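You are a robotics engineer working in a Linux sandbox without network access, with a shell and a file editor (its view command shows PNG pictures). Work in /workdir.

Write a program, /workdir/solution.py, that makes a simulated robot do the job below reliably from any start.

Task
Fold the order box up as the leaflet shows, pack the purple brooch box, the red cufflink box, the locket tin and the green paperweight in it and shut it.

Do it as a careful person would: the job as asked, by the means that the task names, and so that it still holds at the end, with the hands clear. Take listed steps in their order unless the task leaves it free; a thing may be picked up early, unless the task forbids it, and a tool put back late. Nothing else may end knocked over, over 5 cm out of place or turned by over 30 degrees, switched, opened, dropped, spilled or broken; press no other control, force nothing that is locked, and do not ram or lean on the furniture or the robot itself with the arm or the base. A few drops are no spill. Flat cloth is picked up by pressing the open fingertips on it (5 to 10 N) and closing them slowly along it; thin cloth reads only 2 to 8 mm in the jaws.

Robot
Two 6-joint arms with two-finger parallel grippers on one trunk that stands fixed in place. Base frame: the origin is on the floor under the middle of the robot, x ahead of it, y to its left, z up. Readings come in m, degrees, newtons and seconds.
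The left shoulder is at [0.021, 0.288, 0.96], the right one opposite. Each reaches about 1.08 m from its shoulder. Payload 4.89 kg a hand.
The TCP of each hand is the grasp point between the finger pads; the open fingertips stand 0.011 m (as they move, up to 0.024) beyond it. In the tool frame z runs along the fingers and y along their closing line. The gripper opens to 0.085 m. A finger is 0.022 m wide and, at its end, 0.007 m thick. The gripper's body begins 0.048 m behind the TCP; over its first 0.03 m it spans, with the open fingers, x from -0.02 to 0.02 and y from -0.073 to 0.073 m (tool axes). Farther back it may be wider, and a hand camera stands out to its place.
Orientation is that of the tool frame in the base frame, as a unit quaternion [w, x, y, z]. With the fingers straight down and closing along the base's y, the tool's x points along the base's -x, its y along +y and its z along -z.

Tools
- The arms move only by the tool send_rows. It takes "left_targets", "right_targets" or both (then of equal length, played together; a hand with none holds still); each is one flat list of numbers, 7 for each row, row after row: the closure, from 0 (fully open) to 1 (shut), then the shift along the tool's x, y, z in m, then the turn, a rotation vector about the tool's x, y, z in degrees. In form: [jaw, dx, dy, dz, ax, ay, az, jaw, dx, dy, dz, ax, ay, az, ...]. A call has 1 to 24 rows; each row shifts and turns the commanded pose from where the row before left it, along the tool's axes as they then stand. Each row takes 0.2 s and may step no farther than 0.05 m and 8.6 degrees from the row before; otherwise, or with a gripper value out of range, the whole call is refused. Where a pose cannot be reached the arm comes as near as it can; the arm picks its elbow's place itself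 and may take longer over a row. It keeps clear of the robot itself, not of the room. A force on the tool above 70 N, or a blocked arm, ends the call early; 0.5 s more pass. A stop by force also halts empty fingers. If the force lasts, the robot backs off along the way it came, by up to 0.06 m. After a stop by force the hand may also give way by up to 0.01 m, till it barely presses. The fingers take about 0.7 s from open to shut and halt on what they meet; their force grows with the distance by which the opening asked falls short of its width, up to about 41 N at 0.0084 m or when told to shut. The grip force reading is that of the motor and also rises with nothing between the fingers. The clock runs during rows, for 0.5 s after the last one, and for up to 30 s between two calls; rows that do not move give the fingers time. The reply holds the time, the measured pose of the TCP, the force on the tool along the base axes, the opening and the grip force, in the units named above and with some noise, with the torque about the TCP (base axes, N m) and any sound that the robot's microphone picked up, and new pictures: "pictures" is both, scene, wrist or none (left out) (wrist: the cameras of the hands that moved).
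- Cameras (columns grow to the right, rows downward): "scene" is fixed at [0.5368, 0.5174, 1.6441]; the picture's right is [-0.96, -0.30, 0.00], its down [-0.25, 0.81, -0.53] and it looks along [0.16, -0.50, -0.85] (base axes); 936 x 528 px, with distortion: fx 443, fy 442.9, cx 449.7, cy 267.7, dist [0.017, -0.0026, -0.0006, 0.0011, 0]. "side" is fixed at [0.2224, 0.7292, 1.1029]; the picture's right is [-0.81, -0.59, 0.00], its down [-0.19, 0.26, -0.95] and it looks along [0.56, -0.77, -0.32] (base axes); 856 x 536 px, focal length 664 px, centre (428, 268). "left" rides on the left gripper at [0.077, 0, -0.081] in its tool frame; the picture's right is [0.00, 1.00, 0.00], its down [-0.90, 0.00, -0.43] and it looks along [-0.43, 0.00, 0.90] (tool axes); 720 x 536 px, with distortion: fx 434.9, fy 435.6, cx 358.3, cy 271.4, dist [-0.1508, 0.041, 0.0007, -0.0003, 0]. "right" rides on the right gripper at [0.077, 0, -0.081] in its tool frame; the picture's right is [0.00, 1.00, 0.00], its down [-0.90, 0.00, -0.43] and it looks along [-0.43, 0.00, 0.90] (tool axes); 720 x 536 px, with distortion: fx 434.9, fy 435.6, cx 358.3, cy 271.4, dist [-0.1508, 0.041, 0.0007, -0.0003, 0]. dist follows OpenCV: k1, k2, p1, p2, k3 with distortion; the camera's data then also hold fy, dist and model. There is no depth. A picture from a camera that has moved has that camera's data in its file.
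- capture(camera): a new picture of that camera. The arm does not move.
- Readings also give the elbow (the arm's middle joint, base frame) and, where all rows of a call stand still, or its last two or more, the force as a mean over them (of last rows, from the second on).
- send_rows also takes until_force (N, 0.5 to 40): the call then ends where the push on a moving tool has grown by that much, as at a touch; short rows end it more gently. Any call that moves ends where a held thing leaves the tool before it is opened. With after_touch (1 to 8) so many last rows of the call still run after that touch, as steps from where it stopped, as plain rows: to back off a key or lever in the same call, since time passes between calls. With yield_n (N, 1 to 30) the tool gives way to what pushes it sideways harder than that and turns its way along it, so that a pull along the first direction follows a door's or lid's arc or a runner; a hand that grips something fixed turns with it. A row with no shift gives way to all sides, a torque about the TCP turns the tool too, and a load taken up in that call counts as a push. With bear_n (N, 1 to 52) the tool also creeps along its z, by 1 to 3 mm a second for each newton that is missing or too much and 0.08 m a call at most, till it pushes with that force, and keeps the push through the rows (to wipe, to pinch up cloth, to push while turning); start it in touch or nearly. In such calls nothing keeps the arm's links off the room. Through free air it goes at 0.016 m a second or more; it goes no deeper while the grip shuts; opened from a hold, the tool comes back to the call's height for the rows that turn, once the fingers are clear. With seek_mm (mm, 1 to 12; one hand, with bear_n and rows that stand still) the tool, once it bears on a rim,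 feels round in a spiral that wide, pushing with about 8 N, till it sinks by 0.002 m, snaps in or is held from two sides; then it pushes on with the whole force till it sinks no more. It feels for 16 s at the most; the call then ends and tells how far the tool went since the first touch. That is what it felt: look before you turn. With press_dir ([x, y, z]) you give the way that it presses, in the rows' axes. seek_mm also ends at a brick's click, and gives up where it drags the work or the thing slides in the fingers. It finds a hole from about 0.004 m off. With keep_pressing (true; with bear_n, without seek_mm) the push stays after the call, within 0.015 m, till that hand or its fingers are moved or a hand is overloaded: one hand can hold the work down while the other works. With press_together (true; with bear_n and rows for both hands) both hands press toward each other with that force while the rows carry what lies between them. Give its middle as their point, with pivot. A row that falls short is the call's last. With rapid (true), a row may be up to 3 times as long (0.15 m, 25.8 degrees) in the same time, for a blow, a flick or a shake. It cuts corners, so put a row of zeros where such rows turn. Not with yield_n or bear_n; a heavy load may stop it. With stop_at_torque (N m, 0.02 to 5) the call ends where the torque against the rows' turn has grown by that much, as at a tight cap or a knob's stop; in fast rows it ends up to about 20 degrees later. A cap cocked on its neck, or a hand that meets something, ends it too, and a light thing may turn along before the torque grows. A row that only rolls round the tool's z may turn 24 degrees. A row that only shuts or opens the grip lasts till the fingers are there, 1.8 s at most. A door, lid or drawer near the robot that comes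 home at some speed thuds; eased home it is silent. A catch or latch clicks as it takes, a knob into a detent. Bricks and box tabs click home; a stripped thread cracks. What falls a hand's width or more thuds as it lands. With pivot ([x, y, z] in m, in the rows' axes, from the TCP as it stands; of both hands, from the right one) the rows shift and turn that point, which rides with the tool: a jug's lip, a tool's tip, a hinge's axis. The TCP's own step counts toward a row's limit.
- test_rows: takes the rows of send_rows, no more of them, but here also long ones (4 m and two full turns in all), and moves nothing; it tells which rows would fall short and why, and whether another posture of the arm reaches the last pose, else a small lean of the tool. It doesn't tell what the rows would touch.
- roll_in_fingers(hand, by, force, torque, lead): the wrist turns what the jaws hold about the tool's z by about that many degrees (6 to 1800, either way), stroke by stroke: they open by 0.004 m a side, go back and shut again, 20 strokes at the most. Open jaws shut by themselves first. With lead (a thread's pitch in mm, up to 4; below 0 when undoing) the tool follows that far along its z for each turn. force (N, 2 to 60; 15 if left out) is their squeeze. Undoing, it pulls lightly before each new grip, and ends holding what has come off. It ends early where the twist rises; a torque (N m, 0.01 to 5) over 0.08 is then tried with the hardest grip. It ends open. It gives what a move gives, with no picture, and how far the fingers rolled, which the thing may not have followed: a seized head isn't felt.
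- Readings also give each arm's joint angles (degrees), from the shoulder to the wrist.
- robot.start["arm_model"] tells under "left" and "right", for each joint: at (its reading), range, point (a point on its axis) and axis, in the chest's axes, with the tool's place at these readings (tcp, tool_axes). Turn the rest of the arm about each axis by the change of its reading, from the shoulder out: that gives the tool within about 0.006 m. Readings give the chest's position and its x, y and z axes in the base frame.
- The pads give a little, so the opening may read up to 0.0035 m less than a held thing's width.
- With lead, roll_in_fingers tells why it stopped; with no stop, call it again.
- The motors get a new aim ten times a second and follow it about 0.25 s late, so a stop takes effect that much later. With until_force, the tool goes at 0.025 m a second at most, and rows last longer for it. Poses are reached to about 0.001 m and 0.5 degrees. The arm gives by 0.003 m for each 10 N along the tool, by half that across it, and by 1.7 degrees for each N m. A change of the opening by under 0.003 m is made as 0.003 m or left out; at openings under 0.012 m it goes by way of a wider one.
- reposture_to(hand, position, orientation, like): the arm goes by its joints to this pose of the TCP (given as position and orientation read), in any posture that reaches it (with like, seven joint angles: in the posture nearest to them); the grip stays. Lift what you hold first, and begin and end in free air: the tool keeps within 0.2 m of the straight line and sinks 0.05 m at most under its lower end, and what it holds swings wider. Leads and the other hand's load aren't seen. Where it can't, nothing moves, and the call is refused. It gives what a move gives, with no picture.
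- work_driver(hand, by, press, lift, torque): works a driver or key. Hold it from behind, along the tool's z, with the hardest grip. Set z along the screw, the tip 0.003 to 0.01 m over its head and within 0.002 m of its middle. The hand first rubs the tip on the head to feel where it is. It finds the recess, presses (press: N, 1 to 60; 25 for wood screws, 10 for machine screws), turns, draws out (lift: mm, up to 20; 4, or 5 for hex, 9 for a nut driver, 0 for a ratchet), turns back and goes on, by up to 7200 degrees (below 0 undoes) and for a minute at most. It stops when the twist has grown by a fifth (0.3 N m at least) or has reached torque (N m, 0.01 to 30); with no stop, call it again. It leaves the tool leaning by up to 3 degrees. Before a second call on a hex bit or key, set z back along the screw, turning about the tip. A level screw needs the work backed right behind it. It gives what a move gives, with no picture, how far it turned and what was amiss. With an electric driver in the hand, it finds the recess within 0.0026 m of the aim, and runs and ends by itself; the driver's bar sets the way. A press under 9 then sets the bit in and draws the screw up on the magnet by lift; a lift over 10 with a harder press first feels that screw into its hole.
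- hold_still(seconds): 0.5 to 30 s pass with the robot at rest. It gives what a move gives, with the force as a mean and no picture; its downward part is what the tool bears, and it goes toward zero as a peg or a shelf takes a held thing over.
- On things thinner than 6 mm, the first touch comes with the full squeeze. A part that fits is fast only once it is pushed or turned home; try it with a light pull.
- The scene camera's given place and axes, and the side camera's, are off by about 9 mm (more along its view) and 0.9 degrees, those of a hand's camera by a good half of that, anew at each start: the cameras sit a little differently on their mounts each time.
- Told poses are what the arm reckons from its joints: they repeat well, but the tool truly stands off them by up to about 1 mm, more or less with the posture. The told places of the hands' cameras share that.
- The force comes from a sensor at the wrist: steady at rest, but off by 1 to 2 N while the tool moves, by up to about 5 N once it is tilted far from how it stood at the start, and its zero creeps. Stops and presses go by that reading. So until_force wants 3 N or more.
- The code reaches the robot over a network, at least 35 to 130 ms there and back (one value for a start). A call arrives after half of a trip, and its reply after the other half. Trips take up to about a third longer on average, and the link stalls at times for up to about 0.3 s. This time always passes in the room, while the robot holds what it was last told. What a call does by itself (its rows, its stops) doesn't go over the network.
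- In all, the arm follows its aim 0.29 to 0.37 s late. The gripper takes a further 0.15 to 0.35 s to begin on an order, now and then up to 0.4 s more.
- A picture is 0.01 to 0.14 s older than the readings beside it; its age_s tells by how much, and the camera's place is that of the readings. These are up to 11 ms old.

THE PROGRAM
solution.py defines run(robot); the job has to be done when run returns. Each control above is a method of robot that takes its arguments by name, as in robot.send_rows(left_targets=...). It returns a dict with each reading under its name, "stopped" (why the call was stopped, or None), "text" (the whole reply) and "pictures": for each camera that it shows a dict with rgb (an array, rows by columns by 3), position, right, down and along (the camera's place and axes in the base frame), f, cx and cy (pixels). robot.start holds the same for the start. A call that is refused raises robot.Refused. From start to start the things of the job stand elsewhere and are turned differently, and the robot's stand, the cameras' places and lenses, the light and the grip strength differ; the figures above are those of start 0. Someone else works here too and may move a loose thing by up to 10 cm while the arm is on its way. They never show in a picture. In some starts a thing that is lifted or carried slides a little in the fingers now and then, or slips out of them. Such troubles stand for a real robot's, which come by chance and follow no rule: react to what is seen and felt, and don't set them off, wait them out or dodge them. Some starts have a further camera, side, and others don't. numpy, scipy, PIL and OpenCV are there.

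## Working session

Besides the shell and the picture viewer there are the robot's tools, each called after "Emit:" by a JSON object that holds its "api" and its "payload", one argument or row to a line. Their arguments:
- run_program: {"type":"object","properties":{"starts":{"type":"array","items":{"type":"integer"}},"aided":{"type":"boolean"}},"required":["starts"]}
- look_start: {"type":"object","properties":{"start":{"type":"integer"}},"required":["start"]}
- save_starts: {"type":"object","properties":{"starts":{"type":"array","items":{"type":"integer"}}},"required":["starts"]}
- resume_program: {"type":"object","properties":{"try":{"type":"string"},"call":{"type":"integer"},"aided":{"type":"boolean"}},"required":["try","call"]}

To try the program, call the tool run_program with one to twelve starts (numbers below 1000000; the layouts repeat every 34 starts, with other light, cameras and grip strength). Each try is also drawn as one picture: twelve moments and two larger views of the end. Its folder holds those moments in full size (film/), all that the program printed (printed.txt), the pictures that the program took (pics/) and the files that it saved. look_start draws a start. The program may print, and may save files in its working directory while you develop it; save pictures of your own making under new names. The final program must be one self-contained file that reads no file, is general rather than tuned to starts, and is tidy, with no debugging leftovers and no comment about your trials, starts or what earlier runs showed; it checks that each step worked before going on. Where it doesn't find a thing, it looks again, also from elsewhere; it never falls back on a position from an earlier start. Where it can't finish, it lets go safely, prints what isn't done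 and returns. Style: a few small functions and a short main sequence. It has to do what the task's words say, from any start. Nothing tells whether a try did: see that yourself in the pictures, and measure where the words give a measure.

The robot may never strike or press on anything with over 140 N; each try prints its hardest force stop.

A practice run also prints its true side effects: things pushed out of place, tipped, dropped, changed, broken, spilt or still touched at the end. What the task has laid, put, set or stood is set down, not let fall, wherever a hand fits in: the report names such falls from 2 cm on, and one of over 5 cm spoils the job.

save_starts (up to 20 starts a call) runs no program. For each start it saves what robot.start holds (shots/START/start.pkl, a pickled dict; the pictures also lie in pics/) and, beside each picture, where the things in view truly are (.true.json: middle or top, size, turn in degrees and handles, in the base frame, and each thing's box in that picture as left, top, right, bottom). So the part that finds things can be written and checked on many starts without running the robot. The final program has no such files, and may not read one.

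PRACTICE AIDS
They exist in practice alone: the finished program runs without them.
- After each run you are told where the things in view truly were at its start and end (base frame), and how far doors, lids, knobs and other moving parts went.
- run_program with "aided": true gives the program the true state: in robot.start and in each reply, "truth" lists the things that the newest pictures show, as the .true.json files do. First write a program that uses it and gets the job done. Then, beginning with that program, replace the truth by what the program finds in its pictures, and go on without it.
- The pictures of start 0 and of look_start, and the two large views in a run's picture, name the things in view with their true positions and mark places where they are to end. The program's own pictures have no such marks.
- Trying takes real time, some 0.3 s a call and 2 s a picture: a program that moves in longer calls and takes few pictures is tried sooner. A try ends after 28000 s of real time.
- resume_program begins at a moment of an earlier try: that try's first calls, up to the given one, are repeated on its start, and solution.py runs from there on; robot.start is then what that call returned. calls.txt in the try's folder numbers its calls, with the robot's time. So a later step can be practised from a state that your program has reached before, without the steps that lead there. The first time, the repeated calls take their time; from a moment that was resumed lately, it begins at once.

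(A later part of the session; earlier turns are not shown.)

```bash
cd /workdir; cat src/f_fold.py
```

```text
# ---------------------------------------------------------------- folding

def press(rig, hand, hover, brace, depth=25):
    """From a hover, pins the card to the table with the open fingertips, braced against a push to come."""
    touch = hover.point - UP * (hover.point[2] + hover.axes[2] @ (0, 0, finger_length(hover.gap)) - 3 - 11 * abs(hover.axes[2, 0]))
    rig.go(hand, hover, hover._replace(point=touch + UP * 6), hover._replace(point=touch),
           hover._replace(point=touch + 4.5 * brace - (2, 0, depth), step=6))
    if rig.force(hand)[2] < 15:
        raise Trouble("the hand does not bear on the card")


def pinned(rig, box, u, v, brace):
    """Pins the card at u, v with the right hand, and gives the box as it then lies."""
    for _ in range(4):
        box = placed(rig, box)
        rig.travel(left=lookout(box, np.clip(v + 70, -40, 170)), right=holding(box, u, v))
        aimed, box = box, look(rig, box, np.clip(v + 70, -40, 170))
        if box.off(aimed) < 15:
            with rig.attempt():
                press(rig, "right", holding(box, u, v), box.axes @ (*brace, 0))
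            aimed, box = box, look(rig, box, np.clip(v + 70, -40, 170))
            if box.off(aimed) < 10 and rig.force("right")[2] > 15:
                return box
    raise Trouble("the box does not stay in its place")


def flank(box, crease, out, axes):
    """Poses of the shut fingers by how far out from a crease their flank is, and how high over it their tips are."""
    return lambda w, z, step=45: box.way(*(np.add(crease, np.multiply(out, w + 11))), z + 1.5, axes, 0, step)


def edge_grip(rig, hand, box, crease, out, length, axes, force):
    """Pushes the fingers' flank on a flat panel's edge, which friction then lets them lift.

    Gives the flank's poses from the crease as felt, and the arc that lifts the edge."""
    at, outward = flank(box, crease, out, axes), box.axes @ (*out, 0)
    squeeze, sink = force / 3, 4.5 + max(0, 0.1 * force * outward[0])
    rig.go(hand, rig.raised(hand), at(length + 9, 90), at(length + 9, 8), *[at(length + 9, -3.5, 5)] * 4)
    idle = rig.force(hand)
    for _ in range(4):
        rig.go(hand, *[at(length - squeeze, -sink, 4)] * 3)
        push = (rig.force(hand) - idle) @ outward
        if push > 0.85 * force:
            break
        squeeze += np.clip((force - push) / 2, 2, 5)
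    felt = np.clip((rig.tip(hand) - box(*crease)) @ outward - 10.2 - length, -4, 4)
    at = flank(box, np.add(crease, np.multiply(out, felt)), out, axes)
    arc = ((8, 1), (16, 1), (24, 1), (32, 0.9), (42, 0.6))
    return at, [at(*(length * heading(angle) - (share * (squeeze + felt), sink)), 3) for angle, share in arc]


def bend_up(rig, box, name, top, seconds=8):
    """Lifts a side, a wing or the flap from the table and bends it over to the angle top."""
    out = PANELS[name][2]
    length, radius, along = (49.5, 38, 10) if "side" in name else (41, 32, 192 * ("wing" in name))
    crease, axes = np.add(PANELS[name][1], (0, along)), box.tool(-90 * out[1])
    if box.folds.get(name, 0) < 55:
        at, arc = edge_grip(rig, "left", box, crease, out, length, axes, 0.48 * length + 1)
    else:
        at = flank(box, crease, out, axes)
        w, z = length * heading(min(box.folds[name], 90)) + (10, -12)
        arc = [rig.raised("left"), at(w, 90), at(w, z, 20), at(w / 2, z, 6)]

    def on_face(angle, step):
        way = at(*(radius * heading(angle) + 1.5 * heading(angle - 90)), step)
        return way._replace(point=way.point + box.axes[:, 1] * 40 * ("wing" in name) * np.clip(angle / 45 - 2, 0, 1))

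    over = np.linspace(90, top, int((top - 90) / 12) + 2)
    rig.go("left", *arc, on_face(70, 6), *(on_face(angle, 6) for angle in (90, 90, 90, *over, top, top)))
    rig.wait(seconds)
    clear = 8 if top > 120 else 35
    rig.go("left", *(on_face(angle, 15) for angle in np.linspace(top, 90, 4)), at(clear, length + 15, 20), at(clear, 90))


def on_ear(box, name, angle, z=None, off=0, step=45):
    """The shut fingers against the outer face of an ear that is folded in by this angle."""
    su, sv = ENDS[name.split()[0]], PANELS[name][2][1]
    u, v = (95.5, 83.2) + 40 * heading(angle + 90) + (12.5 + off) * heading(angle)
    axes = box.tool(su * sv * np.clip(angle, 0, 140), 14, sv * (90 + su * (angle - 90)))
    return box.way(su * u, sv * v, z or np.interp(angle, (60, 115), (10, 22)), axes, 0, step)


def bend_in(rig, box, name, top, seconds):
    """Sweeps an ear of a standing side round to the angle top, the hand rolling along."""
    start = np.clip(box.folds[name] - 45, -45, 15)
    rig.go("left", rig.raised("left"), on_ear(box, name, start, 85), on_ear(box, name, start))
    rig.go("left", *(on_ear(box, name, angle) for angle in (*np.linspace(start, top, int(top - start) // 8 + 1), top, top)))
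    rig.wait(seconds)
    rig.go("left", on_ear(box, name, top, 22, 8), on_ear(box, name, top, 90, 15, 20))


Fold = namedtuple("Fold", "bend hold top seconds rest least")
FOLDS = {
    "near side": Fold(bend_up, (20, -35), 162, 8, 91, 87),
    "far side": Fold(bend_up, (-16, -35), 164, 8, 91, 87),
    "far back ear": Fold(bend_in, (-10, -35), 166, 2, 92, 70),
    "near back ear": Fold(bend_in, (-10, -35), 166, 2, 92, 70),
    "far front ear": Fold(bend_in, (-35, -168), 164, 2, 90, 80),
    "near front ear": Fold(bend_in, (45, -168), 164, 2, 90, 80),
    "near wing": Fold(bend_up, (15, 165), 168, 8, 96, 90),
    "far wing": Fold(bend_up, (-15, 165), 168, 8, 96, 90),
    "flap": Fold(bend_up, (0, 175), 100, 0.5, 50, 38),
}


def fold(rig, box, name):
    """Creases one panel, bending it well past the angle that it is to spring back to."""
    bend, (u, v), top, seconds, rest, least = FOLDS[name]
    for _ in range(4):
        box = pinned(rig, box, u, v, PANELS[name][2] if bend is bend_up else (0, 0))
        with rig.attempt():
            bend(rig, box, name, top, seconds)
        ears = {ear: -34 for ear, (parent, *_) in PANELS.items() if parent == name and "ear" in ear.split()}
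        seen = look(rig, box.folded({name: rest, **ears}), np.clip(v + 70, -40, 170), *{PANELS[name][0], name} - {"floor", "lid"})
        if seen.folds[name] >= least:
            return seen
        top += 5 * (seen.folds[name] > least - 15)
        box = box.at(seen.x, seen.y, seen.yaw) if bend is bend_up and seen.folds[name] < 55 else seen  # such looks like flat
    raise Trouble(f"the {name} does not stay folded")


def square_sides(rig, box):
    """Nudges the sides upright, so that the front ears lie where the front wall takes them in."""
    sides = ["near side", "far side"]
    for beyond in (0, 2, 4):
        if rig.force("right")[2] < 15:
            box = pinned(rig, box, 45, -168, (0, 0))
        with rig.attempt():
            for name in sides:
                at = flank(box, PANELS[name][1], PANELS[name][2], box.tool(0))
                rig.go("left", rig.raised("left"), at(22, 90), at(22, 23.5), at(6.5, 23.5, 8), *[at(-beyond, 23.5, 3)] * 6,
                       at(17, 23.5, 8), at(17, 90))
        box = look(rig, box.folded(dict.fromkeys(sides, 91)), -40, *sides)
        sides = [name for name in sides if box.folds[name] < 87.5]
        if not sides:
            return box
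    raise Trouble("the sides do not stay upright")


def raise_front(rig, box):
    """Raises the front wall against the ears and bends its top over. Tells whether it is seen to stand."""
    at = flank(box, (0, -86.6), (0, -1), box.tool(90))
    if box.folds.get("front", 0) < 20:  # a first bend leaves the edge high enough for the fingers to get under it
        _, arc = edge_grip(rig, "right", box, (0, -135.5), (0, -1), 55, box.tool(90), 20)
        rig.go("right", *arc, at(113, 32, 10))
    up = [radius * heading(angle) - (3, 10) for angle, radius in ((6, 102), (15, 101), (25, 99.5), (35, 98), (50, 98), (65, 98), (80, 98))]
    over = ((0, 88), (-15, 85), (-28, 76), (-37, 64), (-41, 53), (-43, 46), (-43, 39), (-42, 32))
    rig.go("right", at(113, 32), at(113, -0.5, 10), *(at(*point, 6) for point in (*up, *over) for _ in range(2)))
    rig.go("right", at(-42, 55, 15), at(-25, 80, 15), at(10, 90, 15), at(70, 90, 20), *[at(90, 110)] * 2)
    picture = segmented(rig.picture("right"), box.colour)
    return misfit(picture, box.folded({"front": 52, "rim": 52, "inner": 14})) < misfit(picture, box.folded({"front": 0, "rim": 0}))


def rolling(box, v, z, lean, gap, step=7):
    """Poses of the right hand by where its rear finger's pad ends."""
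    return box.way(0, v, z, box.tool(0, lean), gap, step, (0, -gap / 2))


def roll_front(rig, box):
    """Rolls the raised wall over the ears and pinches it shut. Tells whether it then is three plies thick."""
    down = ((-140, 50, 25, 42), (-110, 48, 25, 42), (-95, 44, 25, 42), (-88.5, 35, 25, 42), (-88.5, 34, 12, 42),
            (-88.5, 33, 0, 42), (-88.5, 27, 0, 36), (-88.5, 20, 0, 32), (-88.5, 14, 0, 32), (-88.5, 9, 0, 32),
            (-88.5, 4, 0, 32), (-88.5, 4, 0, 26), (-89, 4, 0, 20), (-89, 5, 0, 14), (-89, 6, 0, 8))
    rig.go("right", rolling(box, -215, 90, 25, 42, 45), rolling(box, -210, 50, 25, 42, 45),
           *(rolling(box, *pose) for pose in down for _ in range(4)))
    rig.go("right", *[rolling(box, -89, 6, 0, 8)._replace(gap=0)] * 4)
    thickness = rig.gap("right")
    rig.go("right", *[front_wall(box, 7, thickness + 15)] * 4, front_wall(box, 70, thickness + 15), *[front_wall(box, 70, 0)] * 4)
    return 6 < thickness < 12


def seat_front(rig, box):
    """Presses the rolled wall home from above. Tells whether it stands at its height."""
    rig.go("right", front_wall(box, 54, 0), *[front_wall(box, 42, 0, 3)] * 4)
    return 47 < rig.tip("right")[2] < 55


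def close_front(rig, box):
    """Makes the double front wall, while the left hand pins the floor."""
    for _ in range(3):
        locked = False
        with rig.attempt():
            press(rig, "left", box.way(0, 40, 100, box.tool(-90, 20, 90), 50), -0.5 * box.axes[:, 1], 20)
            locked = raise_front(rig, box) and roll_front(rig, box) and seat_front(rig, box)
        rig.go("right", rig.raised("right", 110))
        rig.travel(left=lookout(box, -20), right=aside(box))
        doubtful = ["front"] if locked else ["front", "rim", "inner"]
        box = look(rig, box.folded(dict.fromkeys(("front", "rim", "inner"), 90 if locked else 50)), -20, *doubtful)
        if locked and box.folds["front"] > 80:
            return box
    raise Trouble("the front wall does not lock over the ears")


def from_behind(box, v, z, lean, step=12):
    """Poses of the left hand, leaning back, by where the front corner of its shut fingers is."""
    return box.way(0, v, z, box.tool(-90, lean, 90), 0, step, (-11, 0))


def under_lid(box, radius, angle, lean, step=12):
    return from_behind(box, *((86.6, 1.5) + radius * heading(angle)), lean, step)


def by_wing(box, angle, gap, above=0):
    """Poses of the left hand at the near wing, tilted in as that is, with back wall and lid lifted by this angle."""
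    v, z = (86.6, 1.5) + 148 * heading(angle) + (15 + above) * heading(angle + 90)
    axes = turn(box.axes[:, 0], angle) @ turn(box.axes[:, 1], 8) @ box.tool(-90, 35, 90)
    return box.way(-88 + min(above, 30) / 7, v, z, axes, gap, 20)


def lift_lid(rig, box):
    """Lifts the lid by a wing, far enough for it to stay off the table."""
    rig.go("left", by_wing(box, 0, 30), *[by_wing(box, 0, 0)] * 4)
    if rig.gap("left") < 1:
        raise Trouble("the hand does not hold the wing")
    rig.go("left", *(by_wing(box, angle, 0) for angle in range(2, 65, 3)))
    rig.wait(2)
    rig.go("left", *(by_wing(box, angle, 0) for angle in range(60, 19, -5)), *[by_wing(box, 20, 30)] * 4, by_wing(box, 20, 30, 90))


def raise_back(rig, box):
    """Creases the back wall upright, while the right hand holds the box by its front wall."""
    rig.travel(left=by_wing(box, 0, 30, 70)._replace(step=45), right=front_wall(box, 80, 30))
    rig.go("right", front_wall(box, 22, 30), *[front_wall(box, 22, 0)] * 4)
    if rig.gap("right") < 5:
        raise Trouble("the hand does not hold the front wall")
    lift_lid(rig, box)
    up = ((200, 5, 32), (198, 20, 40), (195, 35, 45), (190, 50, 45), (180, 65, 45), (150, 75, 42),
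          (110, 80, 38), (75, 85, 32), (65, 90, 30), (65, 94, 30))
    rig.go("left", under_lid(box, 300, 31, 25, 45), under_lid(box, 260, 5, 32, 30),
           *(under_lid(box, *pose) for pose in up for _ in range(2)))
    rig.wait(8)
    rig.go("left", under_lid(box, 65, 70, 50), under_lid(box, 130, 50, 55), under_lid(box, 260, 30, 45, 25),
           from_behind(box, 340, 230, 20, 45))
    rig.go("right", *[front_wall(box, 22, 30)] * 4, front_wall(box, 80, 30), aside(box))


def fold_back(rig, box):
    for _ in range(3):
        box = placed(rig, box)
        with rig.attempt():
            raise_back(rig, box)
        box = look(rig, box.folded({"back": 41}), 60, "back")
        if box.folds["back"] > 30:
            return box
    raise Trouble("the back wall does not stay up")
```

```bash
cd /workdir; cat src/g_pack.py src/h_shut.py src/y_main.py src/z_run.py; cat dev/spy.py dev/r_body.py
```

```text
# ---------------------------------------------------------------- packing

def close_look(rig, thing):
    """The thing as the right camera sees it from straight above, where its height doesn't shift it."""
    for _ in range(4):
        rig.travel(right=viewpoint("right", thing(0, 0, thing.top), BASE.tool(70, 10, 160), 215))
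        seen = spotted(rig.picture("right"), thing, 130)
        if seen and np.hypot(seen.x - thing.x, seen.y - thing.y) < 15:
            return seen
        thing = seen or find(rig, "right", thing)[0]
    raise Trouble(f"the {thing.name} does not stay in its place")


def room(point, box, others):
    """How far a point is from the box's walls and from the other things."""
    beyond = abs(box.local(point)[:2]) - (94.5, 83)
    walls = np.linalg.norm(np.maximum(beyond, 0)) - min(beyond.max(), 0) - 5
    return min([walls] + [np.hypot(point[0] - other.x, point[1] - other.y) - 28 for other in others])


def grip_on(thing, box, others):
    """The roll and lean that take the thing with room for the fingers, and bring it to its place in reach."""
    def cost(grip):
        roll, lean = grip
        width, across = thing.width(roll + 90), np.append(heading(roll + 90), 0)
        tightest = min(room(thing(0, 0) + s * across * (width / 2 + 10), box, others) for s in (-1, 1))
        return lean + width + abs(roll - 70) / 10 + 5 * max(0, 12 - tightest)

    def reaches(roll, lean):
        return min(reach("right", BASE.way(thing.x, thing.y, 80, BASE.tool(roll, lean, roll + 180), 60)),
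                   reach("right", box.way(*thing.place, 80, box.tool(90, lean), 60))) > 0

    rolls = [wrapped(thing.yaw + roll - 45) + 45 for roll in range(0, 360, 90 if len(thing.turns) > 1 else 15)]
    grips = [(roll, lean) for roll in rolls if abs(roll - 45) <= 95 for lean in range(0, 25, 6) if reaches(roll, lean)]
    return first(sorted(grips, key=cost), f"the {thing.name} is out of reach")


def pick(rig, thing, roll, lean):
    """Feels for what the thing stands on and grips it 6 mm over that. Tells whether it is held."""
    axes, width = BASE.tool(roll, lean, roll + 180), thing.width(roll + 90)
    low = 11 * np.sin(np.radians(lean))

    def at(z, gap, step=45):
        return BASE.way(thing.x, thing.y, z + low, axes, width, step)._replace(gap=gap)

    rig.go("right", at(76, width + 18), at(50, width + 18))
    rig.go("right", at(-8, width + 18, 5), until_force=4)
    felt = rig.tip("right")[2] - low
    foot = 12 if felt > 10 else 3 if felt > 1.5 else 0
    if felt < 17:
        rig.go("right", *[at(foot + 6, width + 18, 5)] * 2, *[at(foot + 6, width - 10)] * 5)
        if abs(rig.gap("right") - width) < 6:
            rig.go("right", at(foot + 16, width - 10, 10), at(70, width - 10, 25))
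            return rig.gap("right") > width - 6
    rig.go("right", *[rig.aim["right"]._replace(gap=width + 18)] * 4, at(76, width + 18))
    return False


def put(rig, box, thing, lean):
    """Carries the held thing over the walls and sets it down at its place. Gives the box as last seen."""
    width, gap, low = rig.gap("right") + 1, rig.aim["right"].gap, 11 * np.sin(np.radians(lean))

    def at(z, gap, step):
        return box.way(*thing.place, z + low, box.tool(90, lean), width, step)._replace(gap=gap)

    rig.go("right", at(70, gap, 30))
    box = look(rig, box, 60)
    if rig.gap("right") > width - 6:
        rig.go("right", at(70, gap, 30))
        rig.go("right", at(9, gap, 5), until_force=6)
        rig.go("right", *[rig.aim["right"]._replace(gap=width + 7)] * 4, at(35, width + 7, 10), at(76, width + 7, 45))
    return box


def in_place(box, thing):
    return np.linalg.norm(box.local(thing(0, 0))[:2] - thing.place) < 8


def unpacked(rig, box, things):
    """Looks into the box; gives the number of the first thing that isn't at its place there, or None."""
    rig.travel(right=viewpoint("right", box(0, 0, 23), BASE.tool(70, 10, 160), 250))
    picture = rig.picture("right")
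    for index, thing in enumerate(things):
        seen = spotted(picture, thing.at(*box(*thing.place)[:2], box.yaw, foot=3), 60)
        things[index] = seen or thing
        if not (seen and in_place(box, seen)):
            return index
    return None


def pack(rig, box, things):
    """Puts the things in the box one after the other, and takes each again wherever it is seen to lie otherwise."""
    for _ in range(12):
        box = placed(rig, box)
        index = unpacked(rig, box, things)
        if index is None:
            return box
        with rig.attempt():
            thing = things[index] = close_look(rig, things[index])
            roll, lean = grip_on(thing, box, things[:index] + things[index + 1:])
            if not in_place(box, thing) and pick(rig, thing, roll, lean):
                box = put(rig, box, thing, lean)
    raise Trouble(f"the {things[index].name} does not get into the box")


# ---------------------------------------------------------------- shutting

def on_lid(radius, angle, out=1.5):
    """v, z of a point on the lid's outer face, with the back wall upright and the lid open by this angle."""
    return (86.6, 50.5) + radius * heading(180 - angle) + out * heading(90 - angle)


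def clamping(box, angle, lean, gap, step=8, radius=78):
    """Poses of the left hand with one finger on the lid; the other, opened, backs the back wall."""
    radius, spot = (radius - 7, gap / 2) if angle < lean else (radius, gap / 2 + 7)
    return box.way(0, *on_lid(radius, angle), box.tool(0, lean, 90), gap, step, (0, -spot))


def from_front(box, v, z, lean=15, step=45):
    """Poses of the open right hand, leaning forward, by where the rear corners of its fingertips are."""
    return box.way(0, v, z, box.tool(90, lean), 60, step, (-11, 0))


def on_flap(bend, angle):
    return on_lid(163.1, angle, 0) + 29 * heading(180 - angle + bend) + 1.5 * heading(90 - angle + bend)


def lower_lid(rig, box):
    """Brings the lid over to just above the front wall, which the right hand keeps from sliding away."""
    start = min(box.folds["back"], 45) - 15
    rig.travel(left=from_behind(box, 370, 230, 20, 45), right=from_front(box, -110, 110, 37))
    rig.move(left=[under_lid(box, 280, start, 42, 45)], right=[from_front(box, -100, 32, 37), from_front(box, -88.5, 32, 37, 4)])
    rig.go("left", under_lid(box, 200, start + 2, 42, 20),
           *(under_lid(box, *pose) for pose in ((195, 38, 45), (190, 50, 45), (180, 65, 45), (160, 78, 42))),
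           *(from_behind(box, *on_lid(radius, angle), lean, 10)
             for radius, angle, lean in ((100, 90, 38), (90, 75, 30), (80, 60, 26), (78, 50, 26)) for _ in range(3)))
    rig.go("left", *(clamping(box, 50, 26, gap) for gap in range(0, 86, 5)))
    rig.go("left", *(clamping(box, angle, 28, 85) for angle in (35, 35, 35, 25, 25, 25, 21)), *[clamping(box, 21, 28, 76)] * 4)


def tuck_flap(rig, box):
    """Bends the flap in and keeps it so while the lid goes down, till it is behind the front wall."""
    rig.go("right", from_front(box, -125, 40, 37, 12), from_front(box, -125, 110), from_front(box, *on_flap(50, 22.5) + (-4, 6), 15, 6),
           *(from_front(box, *on_flap(bend, 22), 15, 4) for bend in (55, 65, 80, 100) for _ in range(3)))
    rig.move(left=[clamping(box, angle, angle + 8, 75) for angle in (19, 17, 15, 13, 12, 12)],
             right=[from_front(box, *on_flap(*pose)) for pose in ((102, 20), (103, 18), (104, 16), (104, 14), (104, 13), (104, 13))])
    rig.move(left=[clamping(box, angle, angle + 9, 74) for angle in (11, 9, 8, 7, 7, 7)],
             right=[from_front(box, v, 60) for v in (-75, -78, -82, -88, -95, -100)])
    rig.go("right", from_front(box, -120, 110))


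def press_lid(rig, box):
    """Holds the lid down level till its creases have set, and takes the hands off."""
    rig.go("left", *[clamping(box, 0, 12, 73.5, 3)] * 3)
    rig.go("right", from_front(box, -50, 90, 20), from_front(box, -50, 68, 20), *[from_front(box, -50, 59, 20, 3)] * 3)
    rig.wait(10)
    rig.go("right", from_front(box, -55, 90, 20), from_front(box, -150, 120, 20))
    rig.go("left", *[clamping(box, 0, 12, 85)] * 3, clamping(box, 40, 12, 85), clamping(box, 70, 12, 85, 15, 130))


def shut(rig, box):
    rig.travel(right=aside(box))
    box = placed(rig, look(rig, box, 60, "back"))
    for _ in range(3):
        with rig.attempt():
            lower_lid(rig, box)
            tuck_flap(rig, box)
            press_lid(rig, box)
        rig.travel(right=PARK["right"])
        box = look(rig, box.folded({"back": 88, "lid": 92, "flap": 87}), 0, "back", "lid")
        if box.folds["back"] + box.folds["lid"] > 175:
            return box
    raise Trouble("the lid does not stay shut")


# ---------------------------------------------------------------- the job

def survey(rig):
    """The blank and the things as they lie."""
    box, pictures = calibrated(rig)
    things, picture = [], None
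    for thing in THINGS:
        thing, picture = find(rig, "right", thing, picture)
        things.append(thing)
    return replace(box, table_edge=table_edge(pictures, box), tray=tray_rim(things)), things


def fold_body(rig, box):
    for name in ("near side", "far side", "far back ear", "near back ear", "far front ear", "near front ear"):
        box = fold(rig, box, name)
    return close_front(rig, square_sides(rig, box))


def fold_lid(rig, box):
    for name in ("near wing", "far wing", "flap"):
        box = fold(rig, box, name)
    return fold_back(rig, box)


def run(robot):
    rig, left = Rig(robot), "folding the box, packing it and shutting it"
    try:
        box, things = survey(rig)
        box, left = fold_lid(rig, fold_body(rig, box)), "packing the box and shutting it"
        box, left = pack(rig, box, things), "shutting the box"
        shut(rig, box)
        print("The box is folded, packed and shut.")
    except (Trouble, robot.Refused) as trouble:
        rig.let_go()
        print(f"Stopped: {trouble}. Not done: {left}.")
# ---- development only
import sys, json, pickle, time, traceback
np.set_printoptions(suppress=True, linewidth=200)
def log(*a):
    with open('log.txt','a') as f: print(*a,file=f)
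TRUE={'left side':'near side','right side':'far side','left front ear':'near front ear','right front ear':'far front ear','left back ear':'near back ear','right back ear':'far back ear','left lid wing':'near wing','right lid wing':'far wing','front wall':'front','wall top':'rim','inner wall':'inner','back wall':'back','lid':'lid','lid flap':'flap'}
short=lambda k:''.join(w[0] for w in k.split()) if ' ' in k else k[:3]
class Spy:
    """wraps the robot; logs truth"""
    def __init__(s,robot): s.r=robot; s.start=robot.start; s.Refused=robot.Refused; s.seen={}; s.n=0; s.fresh={}; s.box=BASE; s.calls=0
    def __getattr__(s,k): s.calls+=1; return getattr(s.r,k)
    def capture(s,camera):
        r=s.r.capture(camera=camera); s.n+=1; s.calls+=1
        s.fresh={TRUE.get(n,n):t for t in r.get('truth') or [] for n in [t['name'].replace('order box ','')]}; s.seen.update(s.fresh)
        if s.fresh: json.dump(list(s.fresh.values()),open('truth_%03d_%s.json'%(s.calls,camera),'w'))
        return r
    def pose(s):
        piv={'order box':(0,0),'near side':(-94.5,0),'far side':(94.5,0),'front':(0,-86.6),'back':(0,86.6)}
        flat=lambda n:n in s.fresh and abs(s.fresh[n]['now'])<2
        if flat('back'):
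            piv['lid']=(0,135.6)
            if flat('lid'): piv['flap']=(0,298.7)
        if flat('front'): piv['rim']=(0,-135.5)
        A=[];Y=[]
        for n,(u,v) in piv.items():
            if n in s.fresh:
                p=s.fresh[n].get('pivot',s.fresh[n]['centre']); A+=[[1,0,u,-v],[0,1,v,u]]; Y+=[p[0]*1e3,p[1]*1e3]
        if len(A)<4: return None
        x,y,c,n=np.linalg.lstsq(np.array(A,float),np.array(Y),rcond=None)[0]
        return Frame(x,y,np.degrees(np.arctan2(n,c)))
    def angles(s): return ' '.join('%s=%.1f'%(short(k),t['now']) for k,t in sorted(s.fresh.items()) if 'now' in t and abs(t['now'])>0.7)
def caller(depth=2):
    f=sys._getframe(depth)
    while f.f_code.co_name in('go','travel','move'): f=f.f_back
    return f
_move=Rig.move
def move(self,left=(),right=(),**kw):
    f=caller(); tag=f.f_code.co_name; W=f.f_locals.get('box') or self.robot.box; n=self.robot.calls
    try: return _move(self,left,right,**kw)
    finally:
        note(self,f)
        for h,w in zip(HANDS,(left,right)):
            if len(w) and self.robot.calls>n:
                p=self.pose(h); known=('clock','left_','right_','chest','left joints','right joints','stopped','stops so')
                extra=' | '.join(l for l in self.reply['text'].split('\n') if not l.startswith(known))[:200]
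                log('%6.1f #%d'%(self.reply['clock'],self.robot.calls),tag,h[0],'tip',W.local(self.tip(h)).round(1),'err',((p.point-w[-1].point)@W.axes).round(1),'a%.1f'%np.degrees(Rotation.from_matrix(p.axes.T@w[-1].axes).magnitude()),'F',(self.force(h)@W.axes).round(1),'g%.1f'%p.gap,(self.reply['stopped'] or '')[:110],extra)
Rig.move=move
_box_in=box_in
def box_in(picture,box,doubtful):
    b=_box_in(picture,box,doubtful); t=SPY.pose(); SPY.box=b
    LAST['box']=vars(b)
    if STATES: STATES[SPY.calls]={**STATES[max(STATES)],'box':vars(b)}; pickle.dump(STATES,open('states.pkl','wb'))
    log('  BOX #%d'%SPY.calls,caller(3).f_code.co_name,'%.1f %.1f %.1f'%(b.x,b.y,b.yaw),'mv %.1f'%b.off(box),'mis %.3f'%misfit(picture,b),' '.join('%s=%.1f'%(short(k),b.folds[k]) for k in doubtful),
        *(['| err',t.local(b(0,0))[:2].round(1),'%.1f'%(b.yaw-t.yaw),SPY.angles()] if t else []))
    return b
_spotted=spotted
def spotted(picture,thing,within):
    g=_spotted(picture,thing,within); t=SPY.fresh.get(thing.name)
    log('  THING #%d'%SPY.calls,caller(2).f_code.co_name,thing.colour,g and '%.1f %.1f %.1f'%(g.x,g.y,g.yaw),*(['| true',np.multiply(t['centre'],1000)-TABLE,t.get('yaw'),t.get('tilt')] if t else []))
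    return g
def snap(rig,tag='',cam='scene'):
    rig.robot.capture(camera=cam); log('  SNAP #%d'%SPY.calls,tag,SPY.angles())
def save(tag,rig,**state):
    log('STATE',tag,'call',SPY.calls)
    state={k:([vars(t) for t in v] if isinstance(v,list) else vars(v)) for k,v in state.items()}
    pickle.dump(dict(state,mount=rig.mount,aim={h:tuple(w) for h,w in rig.aim.items()},calls=SPY.calls),open('state_%s.pkl'%tag,'wb'))
def begin(robot):
    global SPY
    SPY=Spy(robot); return Rig(SPY)
STATES={}; LAST={}
def note(rig,f):
    g=f
    while g:
        if isinstance(g.f_locals.get('things'),list): LAST['things']=[vars(t) for t in g.f_locals['things']]
        g=g.f_back
    if isinstance(f.f_locals.get('box'),Box): LAST['box']=vars(f.f_locals['box'])
    STATES[SPY.calls]=dict(LAST,mount=rig.mount,gain={h:g.copy() for h,g in rig.gain.items()},aim={h:tuple(w) for h,w in rig.aim.items()},later={})
    pickle.dump(STATES,open('states.pkl','wb'))
def resumed(robot,name,call,folds={}):
    rig=begin(robot); S=pickle.load(open('/workdir/runs/%s/states.pkl'%name,'rb')); s=S[max(k for k in S if k<=call)]
    rig.gain.update(s.get('gain',{})); rig.mount=s['mount']; rig.aim.update({h:Way(*w) for h,w in s['aim'].items() if np.linalg.norm(rig.force(h))>8 or np.linalg.norm(w[0]-rig.aim[h].point)<4}); SPY.calls=call+1; STATES.update({k:v for k,v in S.items() if k<=call})
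    s['box'].pop('tray_end',0); s['box'].setdefault('tray',tray_rim([Thing(**t) for t in s['things']]))
    box=SPY.box=Box(**s['box']).folded(folds); LAST.update(box=s['box'],things=s['things'])
    return rig,box,[Thing(**t) for t in s['things']]
_let_go=Rig.let_go
def let_go(self):
    log('LETGO',repr(sys.exc_info()[1])[:200]); _let_go(self)
Rig.let_go=let_go
def run(robot):
    rig=begin(robot)
    try:
        box,things=survey(rig); t=SPY.pose()
        log('SURVEY','%.1f %.1f %.1f edge %d tray %d'%(box.x,box.y,box.yaw,box.table_edge,box.tray[:,1].max()),t and '| %.1f %.1f %.1f'%(t.x,t.y,t.yaw),[(th.colour,round(th.x),round(th.y)) for th in things])
        box=fold_body(rig,box); log('BODY',SPY.calls)
        box=fold_lid(rig,box); log('LID',SPY.calls)
        box=pack(rig,box,things)
        log('PACKED',SPY.calls)
        box=shut(rig,box)
        log('SHUT',box,SPY.calls)
    except Trouble as e:
        log('TROUBLE',e,[f.name for f in traceback.extract_tb(e.__traceback__)]); print(e)
```

```bash
cd /workdir; cat src/[a-z]_*.py > solution.py; python3 -m py_compile solution.py; python3 -m pyflakes solution.py 2>&1 | head; awk 'length>125' solution.py | wc -l; wc solution.py; cp solution.py /tmp/final_v1.py
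```

```text
python3.13: No module named pyflakes
16
 1141  7240 54492 solution.py
```

Emit:
{"api": "run_program", "payload": {
  "starts": [171,173,174,175]
}}

```text
start 171: the program ran to its end; ended at 685 s after 260 calls; force stops 0; side effects: none; picture: runs/047_start171/film.png
truly, at the start (base frame, m): order box middle [0.755, 0.154, 0.741], turned -21.0 degrees; purple brooch box middle [0.745, -0.241, 0.762], turned 113.0 degrees; order box inside top [0.755, 0.155, 0.743], turned -21.0 degrees; red cufflink box middle [0.801, -0.127, 0.762], turned 103.0 degrees; locket tin middle [0.716, -0.156, 0.761], turned 109.0 degrees; green paperweight middle [0.83, -0.212, 0.762], turned 109.0 degrees; brown project board middle [0.773, -0.184, 0.746], turned 109.0 degrees; order box left side middle [0.643, 0.196, 0.741], turned to 0.0 degrees (shut 90.0, open 0.0); order box left front ear middle [0.604, 0.091, 0.741], turned to -0.0 degrees (shut 90.0, open 0.0); order box left back ear middle [0.683, 0.299, 0.741], turned to 0.0 degrees (shut 90.0, open 0.0); order box front wall middle [0.715, 0.05, 0.741], turned to -0.0 degrees (shut 90.0, open 0.0); order box wall top middle [0.705, 0.024, 0.741], turned to -0.0 degrees (shut 90.0, open 0.0); order box inner wall middle [0.696, -0.002, 0.741], turned to -0.0 degrees (shut 90.0, open 0.0); order box back wall middle [0.794, 0.258, 0.741], turned to -0.0 degrees (shut 90.0, open 0.0); order box left lid wing middle [0.731, 0.399, 0.741], turned to 0.0 degrees (shut 90.0, open 0.0); order box right front ear middle [0.826, 0.006, 0.741], turned to -0.0 degrees (shut 90.0, open 0.0)
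truly, at the end (base frame, m): order box middle [0.694, 0.126, 0.741], turned -1.0 degrees; purple brooch box middle [0.662, 0.162, 0.753], turned 89.0 degrees; order box inside top [0.694, 0.128, 0.743], turned -1.0 degrees; red cufflink box middle [0.66, 0.1, 0.753], turned 89.0 degrees; locket tin middle [0.728, 0.096, 0.752], turned 120.0 degrees; green paperweight middle [0.728, 0.158, 0.753], turned 123.0 degrees; order box left lid wing middle [0.606, 0.132, 0.771], turned to 97.4 degrees (shut 90.0, open 0.0); order box left side middle [0.6, 0.128, 0.766], turned to 91.4 degrees (shut 90.0, open 0.0); order box left back ear middle [0.628, 0.211, 0.765], turned to 89.5 degrees (shut 90.0, open 0.0); order box left front ear middle [0.628, 0.044, 0.765], turned to 89.6 degrees (shut 90.0, open 0.0); order box lid middle [0.694, 0.133, 0.79], turned to 93.0 degrees (shut 90.0, open 0.0); order box wall top middle [0.692, 0.043, 0.791], turned to 85.4 degrees (shut 90.0, open 0.0); order box lid flap middle [0.692, 0.051, 0.769], turned to 86.7 degrees (shut 90.0, open 0.0); order box inner wall middle [0.692, 0.047, 0.767], turned to 93.8 degrees (shut 90.0, open 0.0); order box back wall middle [0.695, 0.214, 0.766], turned to 87.5 degrees (shut 90.0, open 0.0); order box front wall middle [0.692, 0.04, 0.766], turned to 89.4 degrees (shut 90.0, open 0.0)
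truly, parts that move: order box left side turns from 90 (shut) to 0 (open) degrees: 0 at the start, 0 to 156.7 on the way, 91.4 at the end; order box left front ear turns from 90 (shut) to 0 (open) degrees: -0 at the start, -65.2 to 158.6 on the way, 89.6 at the end; order box left back ear turns from 90 (shut) to 0 (open) degrees: 0 at the start, -65.1 to 161.7 on the way, 89.5 at the end; order box front wall turns from 90 (shut) to 0 (open) degrees: -0 at the start, -0.3 to 90.5 on the way, 89.4 at the end; order box wall top turns from 90 (shut) to 0 (open) degrees: -0 at the start, -0.3 to 98.6 on the way, 85.4 at the end; order box inner wall turns from 90 (shut) to 0 (open) degrees: -0 at the start, -0 to 108.8 on the way, 93.8 at the end; order box back wall turns from 90 (shut) to 0 (open) degrees: -0 at the start, -0.2 to 90.6 on the way, 87.5 at the end; order box left lid wing turns from 90 (shut) to 0 (open) degrees: 0 at the start, -0.1 to 164.4 on the way, 97.4 at the end
The box is folded, packed and shut.

start 173: the program ran to its end; ended at 701 s after 272 calls; force stops 0; side effects: none; picture: runs/047_start173/film.png
truly, at the start (base frame, m): order box middle [0.788, 0.172, 0.741], turned 18.0 degrees; purple brooch box middle [0.774, -0.12, 0.762], turned 16.0 degrees; order box inside top [0.788, 0.174, 0.743], turned 18.0 degrees; red cufflink box middle [0.881, -0.189, 0.762], turned 6.0 degrees; locket tin middle [0.862, -0.101, 0.761], turned 12.0 degrees; green paperweight middle [0.793, -0.208, 0.762], turned 12.0 degrees; order box left back ear middle [0.641, 0.241, 0.741], turned to 0.0 degrees (shut 90.0, open 0.0); order box left lid wing middle [0.617, 0.348, 0.741], turned to 0.0 degrees (shut 90.0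, open 0.0); brown project board middle [0.827, -0.155, 0.746], turned 12.0 degrees; order box left side middle [0.675, 0.136, 0.741], turned to 0.0 degrees (shut 90.0, open 0.0); order box back wall middle [0.754, 0.278, 0.741], turned to -0.0 degrees (shut 90.0, open 0.0); order box lid middle [0.721, 0.379, 0.741], turned to -0.0 degrees (shut 90.0, open 0.0); order box lid flap middle [0.69, 0.476, 0.741], turned to 0.0 degrees (shut 90.0, open 0.0); order box left front ear middle [0.71, 0.029, 0.741], turned to -0.0 degrees (shut 90.0, open 0.0); order box right lid wing middle [0.824, 0.416, 0.741], turned to 0.0 degrees (shut 90.0, open 0.0); order box right back ear middle [0.867, 0.315, 0.741], turned to 0.0 degrees (shut 90.0, open 0.0)
truly, at the end (base frame, m): order box middle [0.738, 0.058, 0.741], turned 0.0 degrees; purple brooch box middle [0.705, 0.094, 0.753], turned 0.0 degrees; order box inside top [0.738, 0.059, 0.743], turned 0.0 degrees; red cufflink box middle [0.704, 0.028, 0.753], turned 90.0 degrees; locket tin middle [0.772, 0.028, 0.752], turned 38.0 degrees; green paperweight middle [0.771, 0.09, 0.753], turned 28.0 degrees; order box left lid wing middle [0.65, 0.062, 0.77], turned to 96.8 degrees (shut 90.0, open 0.0); order box left side middle [0.644, 0.058, 0.766], turned to 91.4 degrees (shut 90.0, open 0.0); order box left back ear middle [0.672, 0.142, 0.765], turned to 89.5 degrees (shut 90.0, open 0.0); order box left front ear middle [0.673, -0.025, 0.765], turned to 89.6 degrees (shut 90.0, open 0.0); order box lid middle [0.738, 0.065, 0.789], turned to 93.7 degrees (shut 90.0, open 0.0); order box wall top middle [0.738, -0.026, 0.791], turned to 83.7 degrees (shut 90.0, open 0.0); order box lid flap middle [0.738, -0.018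, 0.767], turned to 86.0 degrees (shut 90.0, open 0.0); order box inner wall middle [0.738, -0.022, 0.767], turned to 95.4 degrees (shut 90.0, open 0.0); order box back wall middle [0.739, 0.145, 0.766], turned to 87.5 degrees (shut 90.0, open 0.0); order box front wall middle [0.738, -0.029, 0.766], turned to 89.5 degrees (shut 90.0, open 0.0)
truly, parts that move: order box left back ear turns from 90 (shut) to 0 (open) degrees: 0 at the start, -66.6 to 163.4 on the way, 89.5 at the end; order box left lid wing turns from 90 (shut) to 0 (open) degrees: 0 at the start, -0.3 to 163.2 on the way, 96.8 at the end; order box left side turns from 90 (shut) to 0 (open) degrees: 0 at the start, -0.1 to 157.1 on the way, 91.4 at the end; order box back wall turns from 90 (shut) to 0 (open) degrees: -0 at the start, -0.2 to 90.6 on the way, 87.5 at the end; order box lid turns from 90 (shut) to 0 (open) degrees: -0 at the start, -0.8 to 93.7 on the way, 93.7 at the end; order box lid flap turns from 90 (shut) to 0 (open) degrees: 0 at the start, 0 to 98.2 on the way, 86 at the end; order box left front ear turns from 90 (shut) to 0 (open) degrees: -0 at the start, -66.7 to 162.4 on the way, 89.6 at the end; order box right lid wing turns from 90 (shut) to 0 (open) degrees: 0 at the start, 0 to 162.2 on the way, 96.2 at the end
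The box is folded, packed and shut.

start 174: the program ran to its end; ended at 683 s after 256 calls; force stops 0; side effects: none; picture: runs/047_start174/film.png
truly, at the start (base frame, m): order box middle [0.745, 0.188, 0.741], turned -33.0 degrees; purple brooch box middle [0.816, -0.182, 0.762], turned -132.0 degrees; order box inside top [0.746, 0.189, 0.743], turned -33.0 degrees; red cufflink box middle [0.689, -0.181, 0.762], turned -142.0 degrees; locket tin middle [0.752, -0.245, 0.761], turned -136.0 degrees; green paperweight middle [0.754, -0.118, 0.762], turned -136.0 degrees; order box left side middle [0.645, 0.252, 0.741], turned to 0.0 degrees (shut 90.0, open 0.0); order box left front ear middle [0.584, 0.158, 0.741], turned to -0.0 degrees (shut 90.0, open 0.0); order box left back ear middle [0.705, 0.345, 0.741], turned to 0.0 degrees (shut 90.0, open 0.0); brown project board middle [0.753, -0.181, 0.746], turned -136.0 degrees; order box front wall middle [0.684, 0.094, 0.741], turned to -0.0 degrees (shut 90.0, open 0.0); order box back wall middle [0.805, 0.281, 0.741], turned to -0.0 degrees (shut 90.0, open 0.0); order box wall top middle [0.669, 0.071, 0.741], turned to -0.0 degrees (shut 90.0, open 0.0); order box inner wall middle [0.654, 0.048, 0.741], turned to -0.0 degrees (shut 90.0, open 0.0); order box left lid wing middle [0.773, 0.432, 0.741], turned to 0.0 degrees (shut 90.0, open 0.0); order box lid middle [0.863, 0.37, 0.741], turned to 0.0 degrees (shut 90.0, open 0.0)
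truly, at the end (base frame, m): order box middle [0.694, 0.16, 0.741], turned 0.0 degrees; purple brooch box middle [0.658, 0.195, 0.753], turned -89.0 degrees; order box inside top [0.693, 0.161, 0.743], turned 0.0 degrees; red cufflink box middle [0.66, 0.133, 0.753], turned -90.0 degrees; locket tin middle [0.727, 0.134, 0.752], turned -123.0 degrees; green paperweight middle [0.725, 0.195, 0.753], turned -117.0 degrees; order box left lid wing middle [0.606, 0.163, 0.772], turned to 96.2 degrees (shut 90.0, open 0.0); order box left side middle [0.6, 0.159, 0.766], turned to 91.3 degrees (shut 90.0, open 0.0); order box left back ear middle [0.627, 0.243, 0.765], turned to 89.5 degrees (shut 90.0, open 0.0); order box left front ear middle [0.629, 0.076, 0.765], turned to 89.6 degrees (shut 90.0, open 0.0); order box lid middle [0.693, 0.167, 0.79], turned to 92.6 degrees (shut 90.0, open 0.0); order box wall top middle [0.694, 0.076, 0.791], turned to 86.5 degrees (shut 90.0, open 0.0); order box lid flap middle [0.694, 0.084, 0.77], turned to 87.1 degrees (shut 90.0, open 0.0); order box inner wall middle [0.694, 0.08, 0.767], turned to 92.7 degrees (shut 90.0, open 0.0); order box back wall middle [0.693, 0.247, 0.766], turned to 87.4 degrees (shut 90.0, open 0.0); order box front wall middle [0.694, 0.073, 0.766], turned to 89.4 degrees (shut 90.0, open 0.0)
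truly, parts that move: order box left side turns from 90 (shut) to 0 (open) degrees: 0 at the start, 0 to 155.9 on the way, 91.3 at the end; order box left front ear turns from 90 (shut) to 0 (open) degrees: -0 at the start, -62.9 to 160.4 on the way, 89.6 at the end; order box left back ear turns from 90 (shut) to 0 (open) degrees: 0 at the start, -62.8 to 163 on the way, 89.5 at the end; order box front wall turns from 90 (shut) to 0 (open) degrees: -0 at the start, -0.3 to 90.5 on the way, 89.4 at the end; order box back wall turns from 90 (shut) to 0 (open) degrees: -0 at the start, -0.2 to 90.6 on the way, 87.4 at the end; order box wall top turns from 90 (shut) to 0 (open) degrees: -0 at the start, -0.4 to 98.2 on the way, 86.5 at the end; order box inner wall turns from 90 (shut) to 0 (open) degrees: -0 at the start, -0 to 99.8 on the way, 92.7 at the end; order box left lid wing turns from 90 (shut) to 0 (open) degrees: 0 at the start, -0.1 to 161.6 on the way, 96.2 at the end
The box is folded, packed and shut.

start 175: the program ran to its end; ended at 729 s after 270 calls; force stops 0; side effects: none; picture: runs/047_start175/film.png
truly, at the start (base frame, m): order box middle [0.826, 0.175, 0.741], turned 13.0 degrees; purple brooch box middle [0.779, -0.261, 0.762], turned 148.0 degrees; order box inside top [0.825, 0.177, 0.743], turned 13.0 degrees; red cufflink box middle [0.759, -0.135, 0.762], turned 138.0 degrees; locket tin middle [0.706, -0.208, 0.761], turned 144.0 degrees; green paperweight middle [0.832, -0.188, 0.762], turned 144.0 degrees; order box left back ear middle [0.685, 0.256, 0.741], turned to 0.0 degrees (shut 90.0, open 0.0); order box left lid wing middle [0.669, 0.365, 0.741], turned to 0.0 degrees (shut 90.0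, open 0.0); order box left side middle [0.71, 0.148, 0.741], turned to 0.0 degrees (shut 90.0, open 0.0); brown project board middle [0.769, -0.198, 0.746], turned 144.0 degrees; order box back wall middle [0.8, 0.284, 0.741], turned to -0.0 degrees (shut 90.0, open 0.0); order box lid middle [0.776, 0.387, 0.741], turned to 0.0 degrees (shut 90.0, open 0.0); order box lid flap middle [0.753, 0.486, 0.741], turned to 0.0 degrees (shut 90.0, open 0.0); order box left front ear middle [0.735, 0.039, 0.741], turned to -0.0 degrees (shut 90.0, open 0.0); order box right lid wing middle [0.882, 0.415, 0.741], turned to 0.0 degrees (shut 90.0, open 0.0); order box right back ear middle [0.916, 0.31, 0.741], turned to 0.0 degrees (shut 90.0, open 0.0)
truly, at the end (base frame, m): order box middle [0.742, 0.046, 0.741], turned -1.0 degrees; purple brooch box middle [0.71, 0.083, 0.753], turned 179.0 degrees; order box inside top [0.742, 0.048, 0.743], turned -1.0 degrees; red cufflink box middle [0.708, 0.02, 0.753], turned 89.0 degrees; locket tin middle [0.774, 0.018, 0.752], turned 156.0 degrees; green paperweight middle [0.776, 0.081, 0.753], turned 161.0 degrees; order box left lid wing middle [0.653, 0.052, 0.771], turned to 94.2 degrees (shut 90.0, open 0.0); order box left side middle [0.648, 0.048, 0.766], turned to 91.3 degrees (shut 90.0, open 0.0); order box left back ear middle [0.677, 0.131, 0.765], turned to 89.5 degrees (shut 90.0, open 0.0); order box left front ear middle [0.676, -0.036, 0.765], turned to 89.6 degrees (shut 90.0, open 0.0); order box lid middle [0.742, 0.053, 0.79], turned to 92.6 degrees (shut 90.0, open 0.0); order box wall top middle [0.74, -0.037, 0.791], turned to 81.9 degrees (shut 90.0, open 0.0); order box lid flap middle [0.741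, -0.029, 0.77], turned to 87.1 degrees (shut 90.0, open 0.0); order box inner wall middle [0.74, -0.034, 0.767], turned to 97.2 degrees (shut 90.0, open 0.0); order box back wall middle [0.744, 0.134, 0.766], turned to 87.4 degrees (shut 90.0, open 0.0); order box front wall middle [0.74, -0.041, 0.766], turned to 89.5 degrees (shut 90.0, open 0.0)
truly, parts that move: order box left back ear turns from 90 (shut) to 0 (open) degrees: 0 at the start, -59.8 to 161.6 on the way, 89.5 at the end; order box left lid wing turns from 90 (shut) to 0 (open) degrees: 0 at the start, -0.2 to 158.7 on the way, 94.2 at the end; order box left side turns from 90 (shut) to 0 (open) degrees: 0 at the start, -0.1 to 155 on the way, 91.3 at the end; order box back wall turns from 90 (shut) to 0 (open) degrees: -0 at the start, -0.2 to 90.6 on the way, 87.4 at the end; order box lid turns from 90 (shut) to 0 (open) degrees: 0 at the start, -1.1 to 92.6 on the way, 92.6 at the end; order box lid flap turns from 90 (shut) to 0 (open) degrees: 0 at the start, 0 to 101.4 on the way, 87.1 at the end; order box left front ear turns from 90 (shut) to 0 (open) degrees: -0 at the start, -59.9 to 158.7 on the way, 89.6 at the end; order box right lid wing turns from 90 (shut) to 0 (open) degrees: 0 at the start, 0 to 162.7 on the way, 96.6 at the end
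The box is folded, packed and shut.
```

View /workdir/runs/047_start171/film.png

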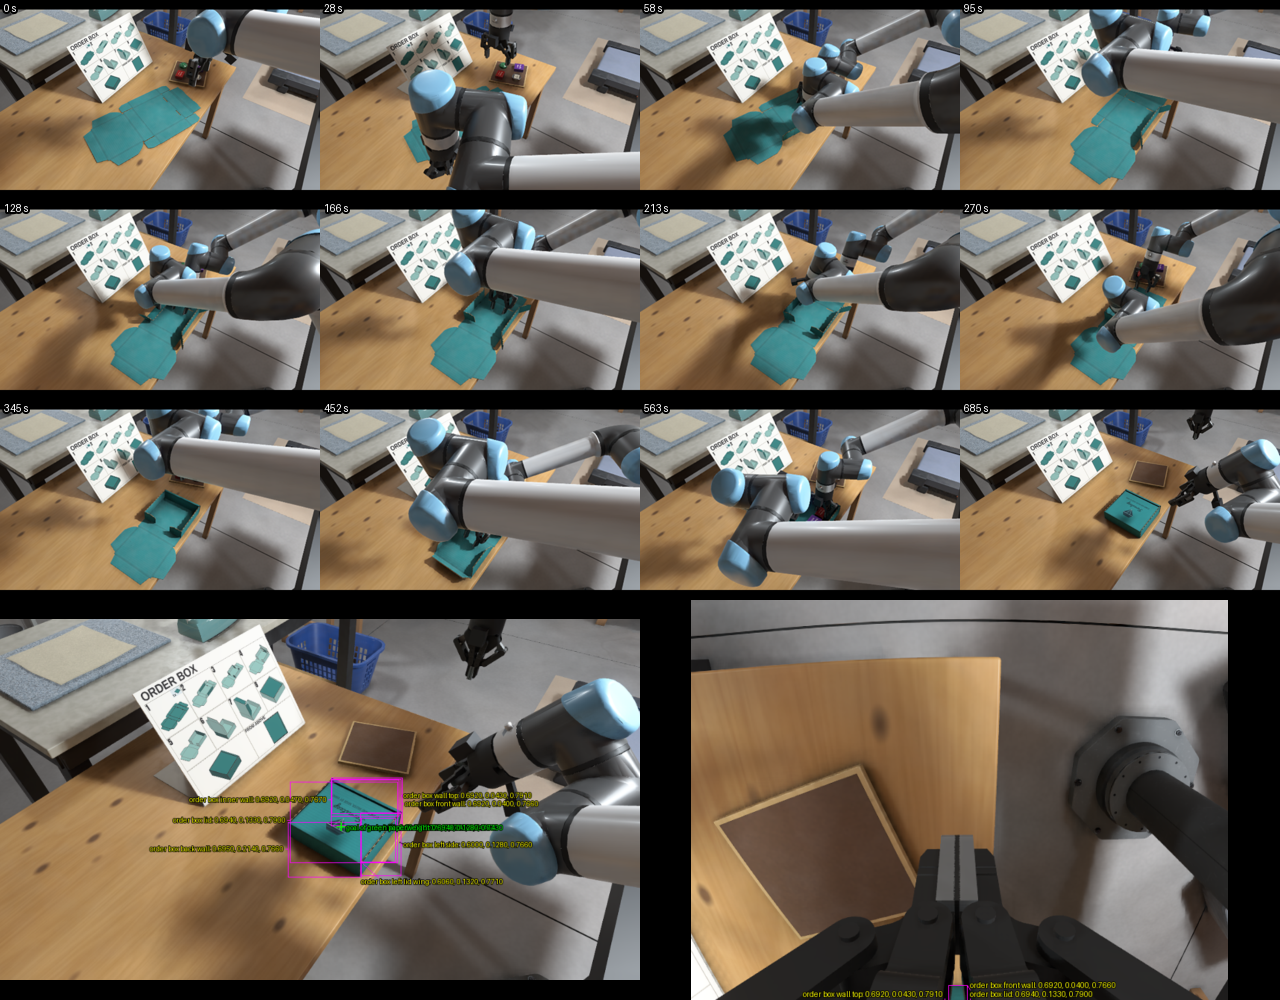

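```bash
cd /workdir; ls runs/047_start171 runs/047_start171/film; ls start0/pics; ls /workdir/dev; ls /workdir/pics | head
```

```text
runs/047_start171:
calls.txt
film
film.png
pics
printed.txt
solution.py

runs/047_start171/film:
00_0s.png
01_28s.png
02_58s.png
03_95s.png
04_128s.png
05_166s.png
06_213s.png
07_270s.png
08_345s.png
09_452s.png
10_563s.png
11_685s.png
000_left.json
000_left.png
000_right.json
000_right.png
000_scene.json
000_scene.png
000_side.json
000_side.png
base0.py
chain.py
data.py
ex1.py
ex2.py
ex3.py
ex4.py
ex5.py
ex6.py
ex7.py
geo.py
kin.py
lay.py
layouts.pkl
lg
mk
mk.sh
mock.py
mv0.py
mv1.py
mv2.py
ov.py
poses.npy
r_body.py
r_drag.py
r_survey.py
r_x.py
sheet.py
sm
spy.py
st.py
tr.py
view.py
vis0.py
```

```bash
cd /workdir; ls /tmp/*.png | head -50; ls runs | head -80; ls runs/001*/pics 2>/dev/null | head -20
```

```text
/tmp/a.png
/tmp/all.png
/tmp/b.png
/tmp/m0.png
/tmp/m1.png
/tmp/m2.png
/tmp/s.png
003_start0
004_start0
005_start11
006_start11
007_start0
008_start0
009_start0
010_start0
011_start0
012_start0
013_start0
014_start0
015_start0
016_start0
017_start0
018_start0
018_start13
019_start0
020_start0
021_start0
022_start0
023_start0
024_start0
025_start0
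026_start0
027_start0
028_start0
029_start0
030_start0
031_start0
032_start35
032_start36
032_start41
032_start43
032_start45
032_start47
032_start49
032_start51
032_start52
032_start56
032_start57
032_start62
033_start46
033_start65
033_start86
034_start65
035_start34
036_start34
037_start34
038_start34
039_start34
039_start36
039_start45
039_start56
040_start45
041_start45
042_start45
043_start68
043_start70
043_start80
043_start90
044_start45
045_start102
045_start104
045_start120
045_start128
046_start136
046_start138
046_start148
046_start154
047_start171
047_start173
047_start174
047_start175
```

```bash
cd /workdir; ls runs/003_start0/pics runs/004_start0/pics | head -40; python3 - <<'P'
from PIL import Image
im=Image.open('runs/047_start171/film/11_685s.png'); print(im.size)
P
```

```text
runs/003_start0/pics:
000_left.json
000_left.png
000_right.json
000_right.png
000_scene.json
000_scene.png
000_side.json
000_side.png
002_right.json
002_right.png
005_right.json
005_right.png
007_right.json
007_right.png
009_right.json
009_right.png
012_right.json
012_right.png
014_right.json
014_right.png
018_left.json
018_left.png
020_left.json
020_left.png
022_left.json
022_left.png
023_scene.json
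023_scene.png
028_side.json
028_side.png
029_left.json
029_left.png
032_side.json
032_side.png
033_left.json
033_left.png
037_side.json
037_side.png
038_left.json
(640, 400)
```

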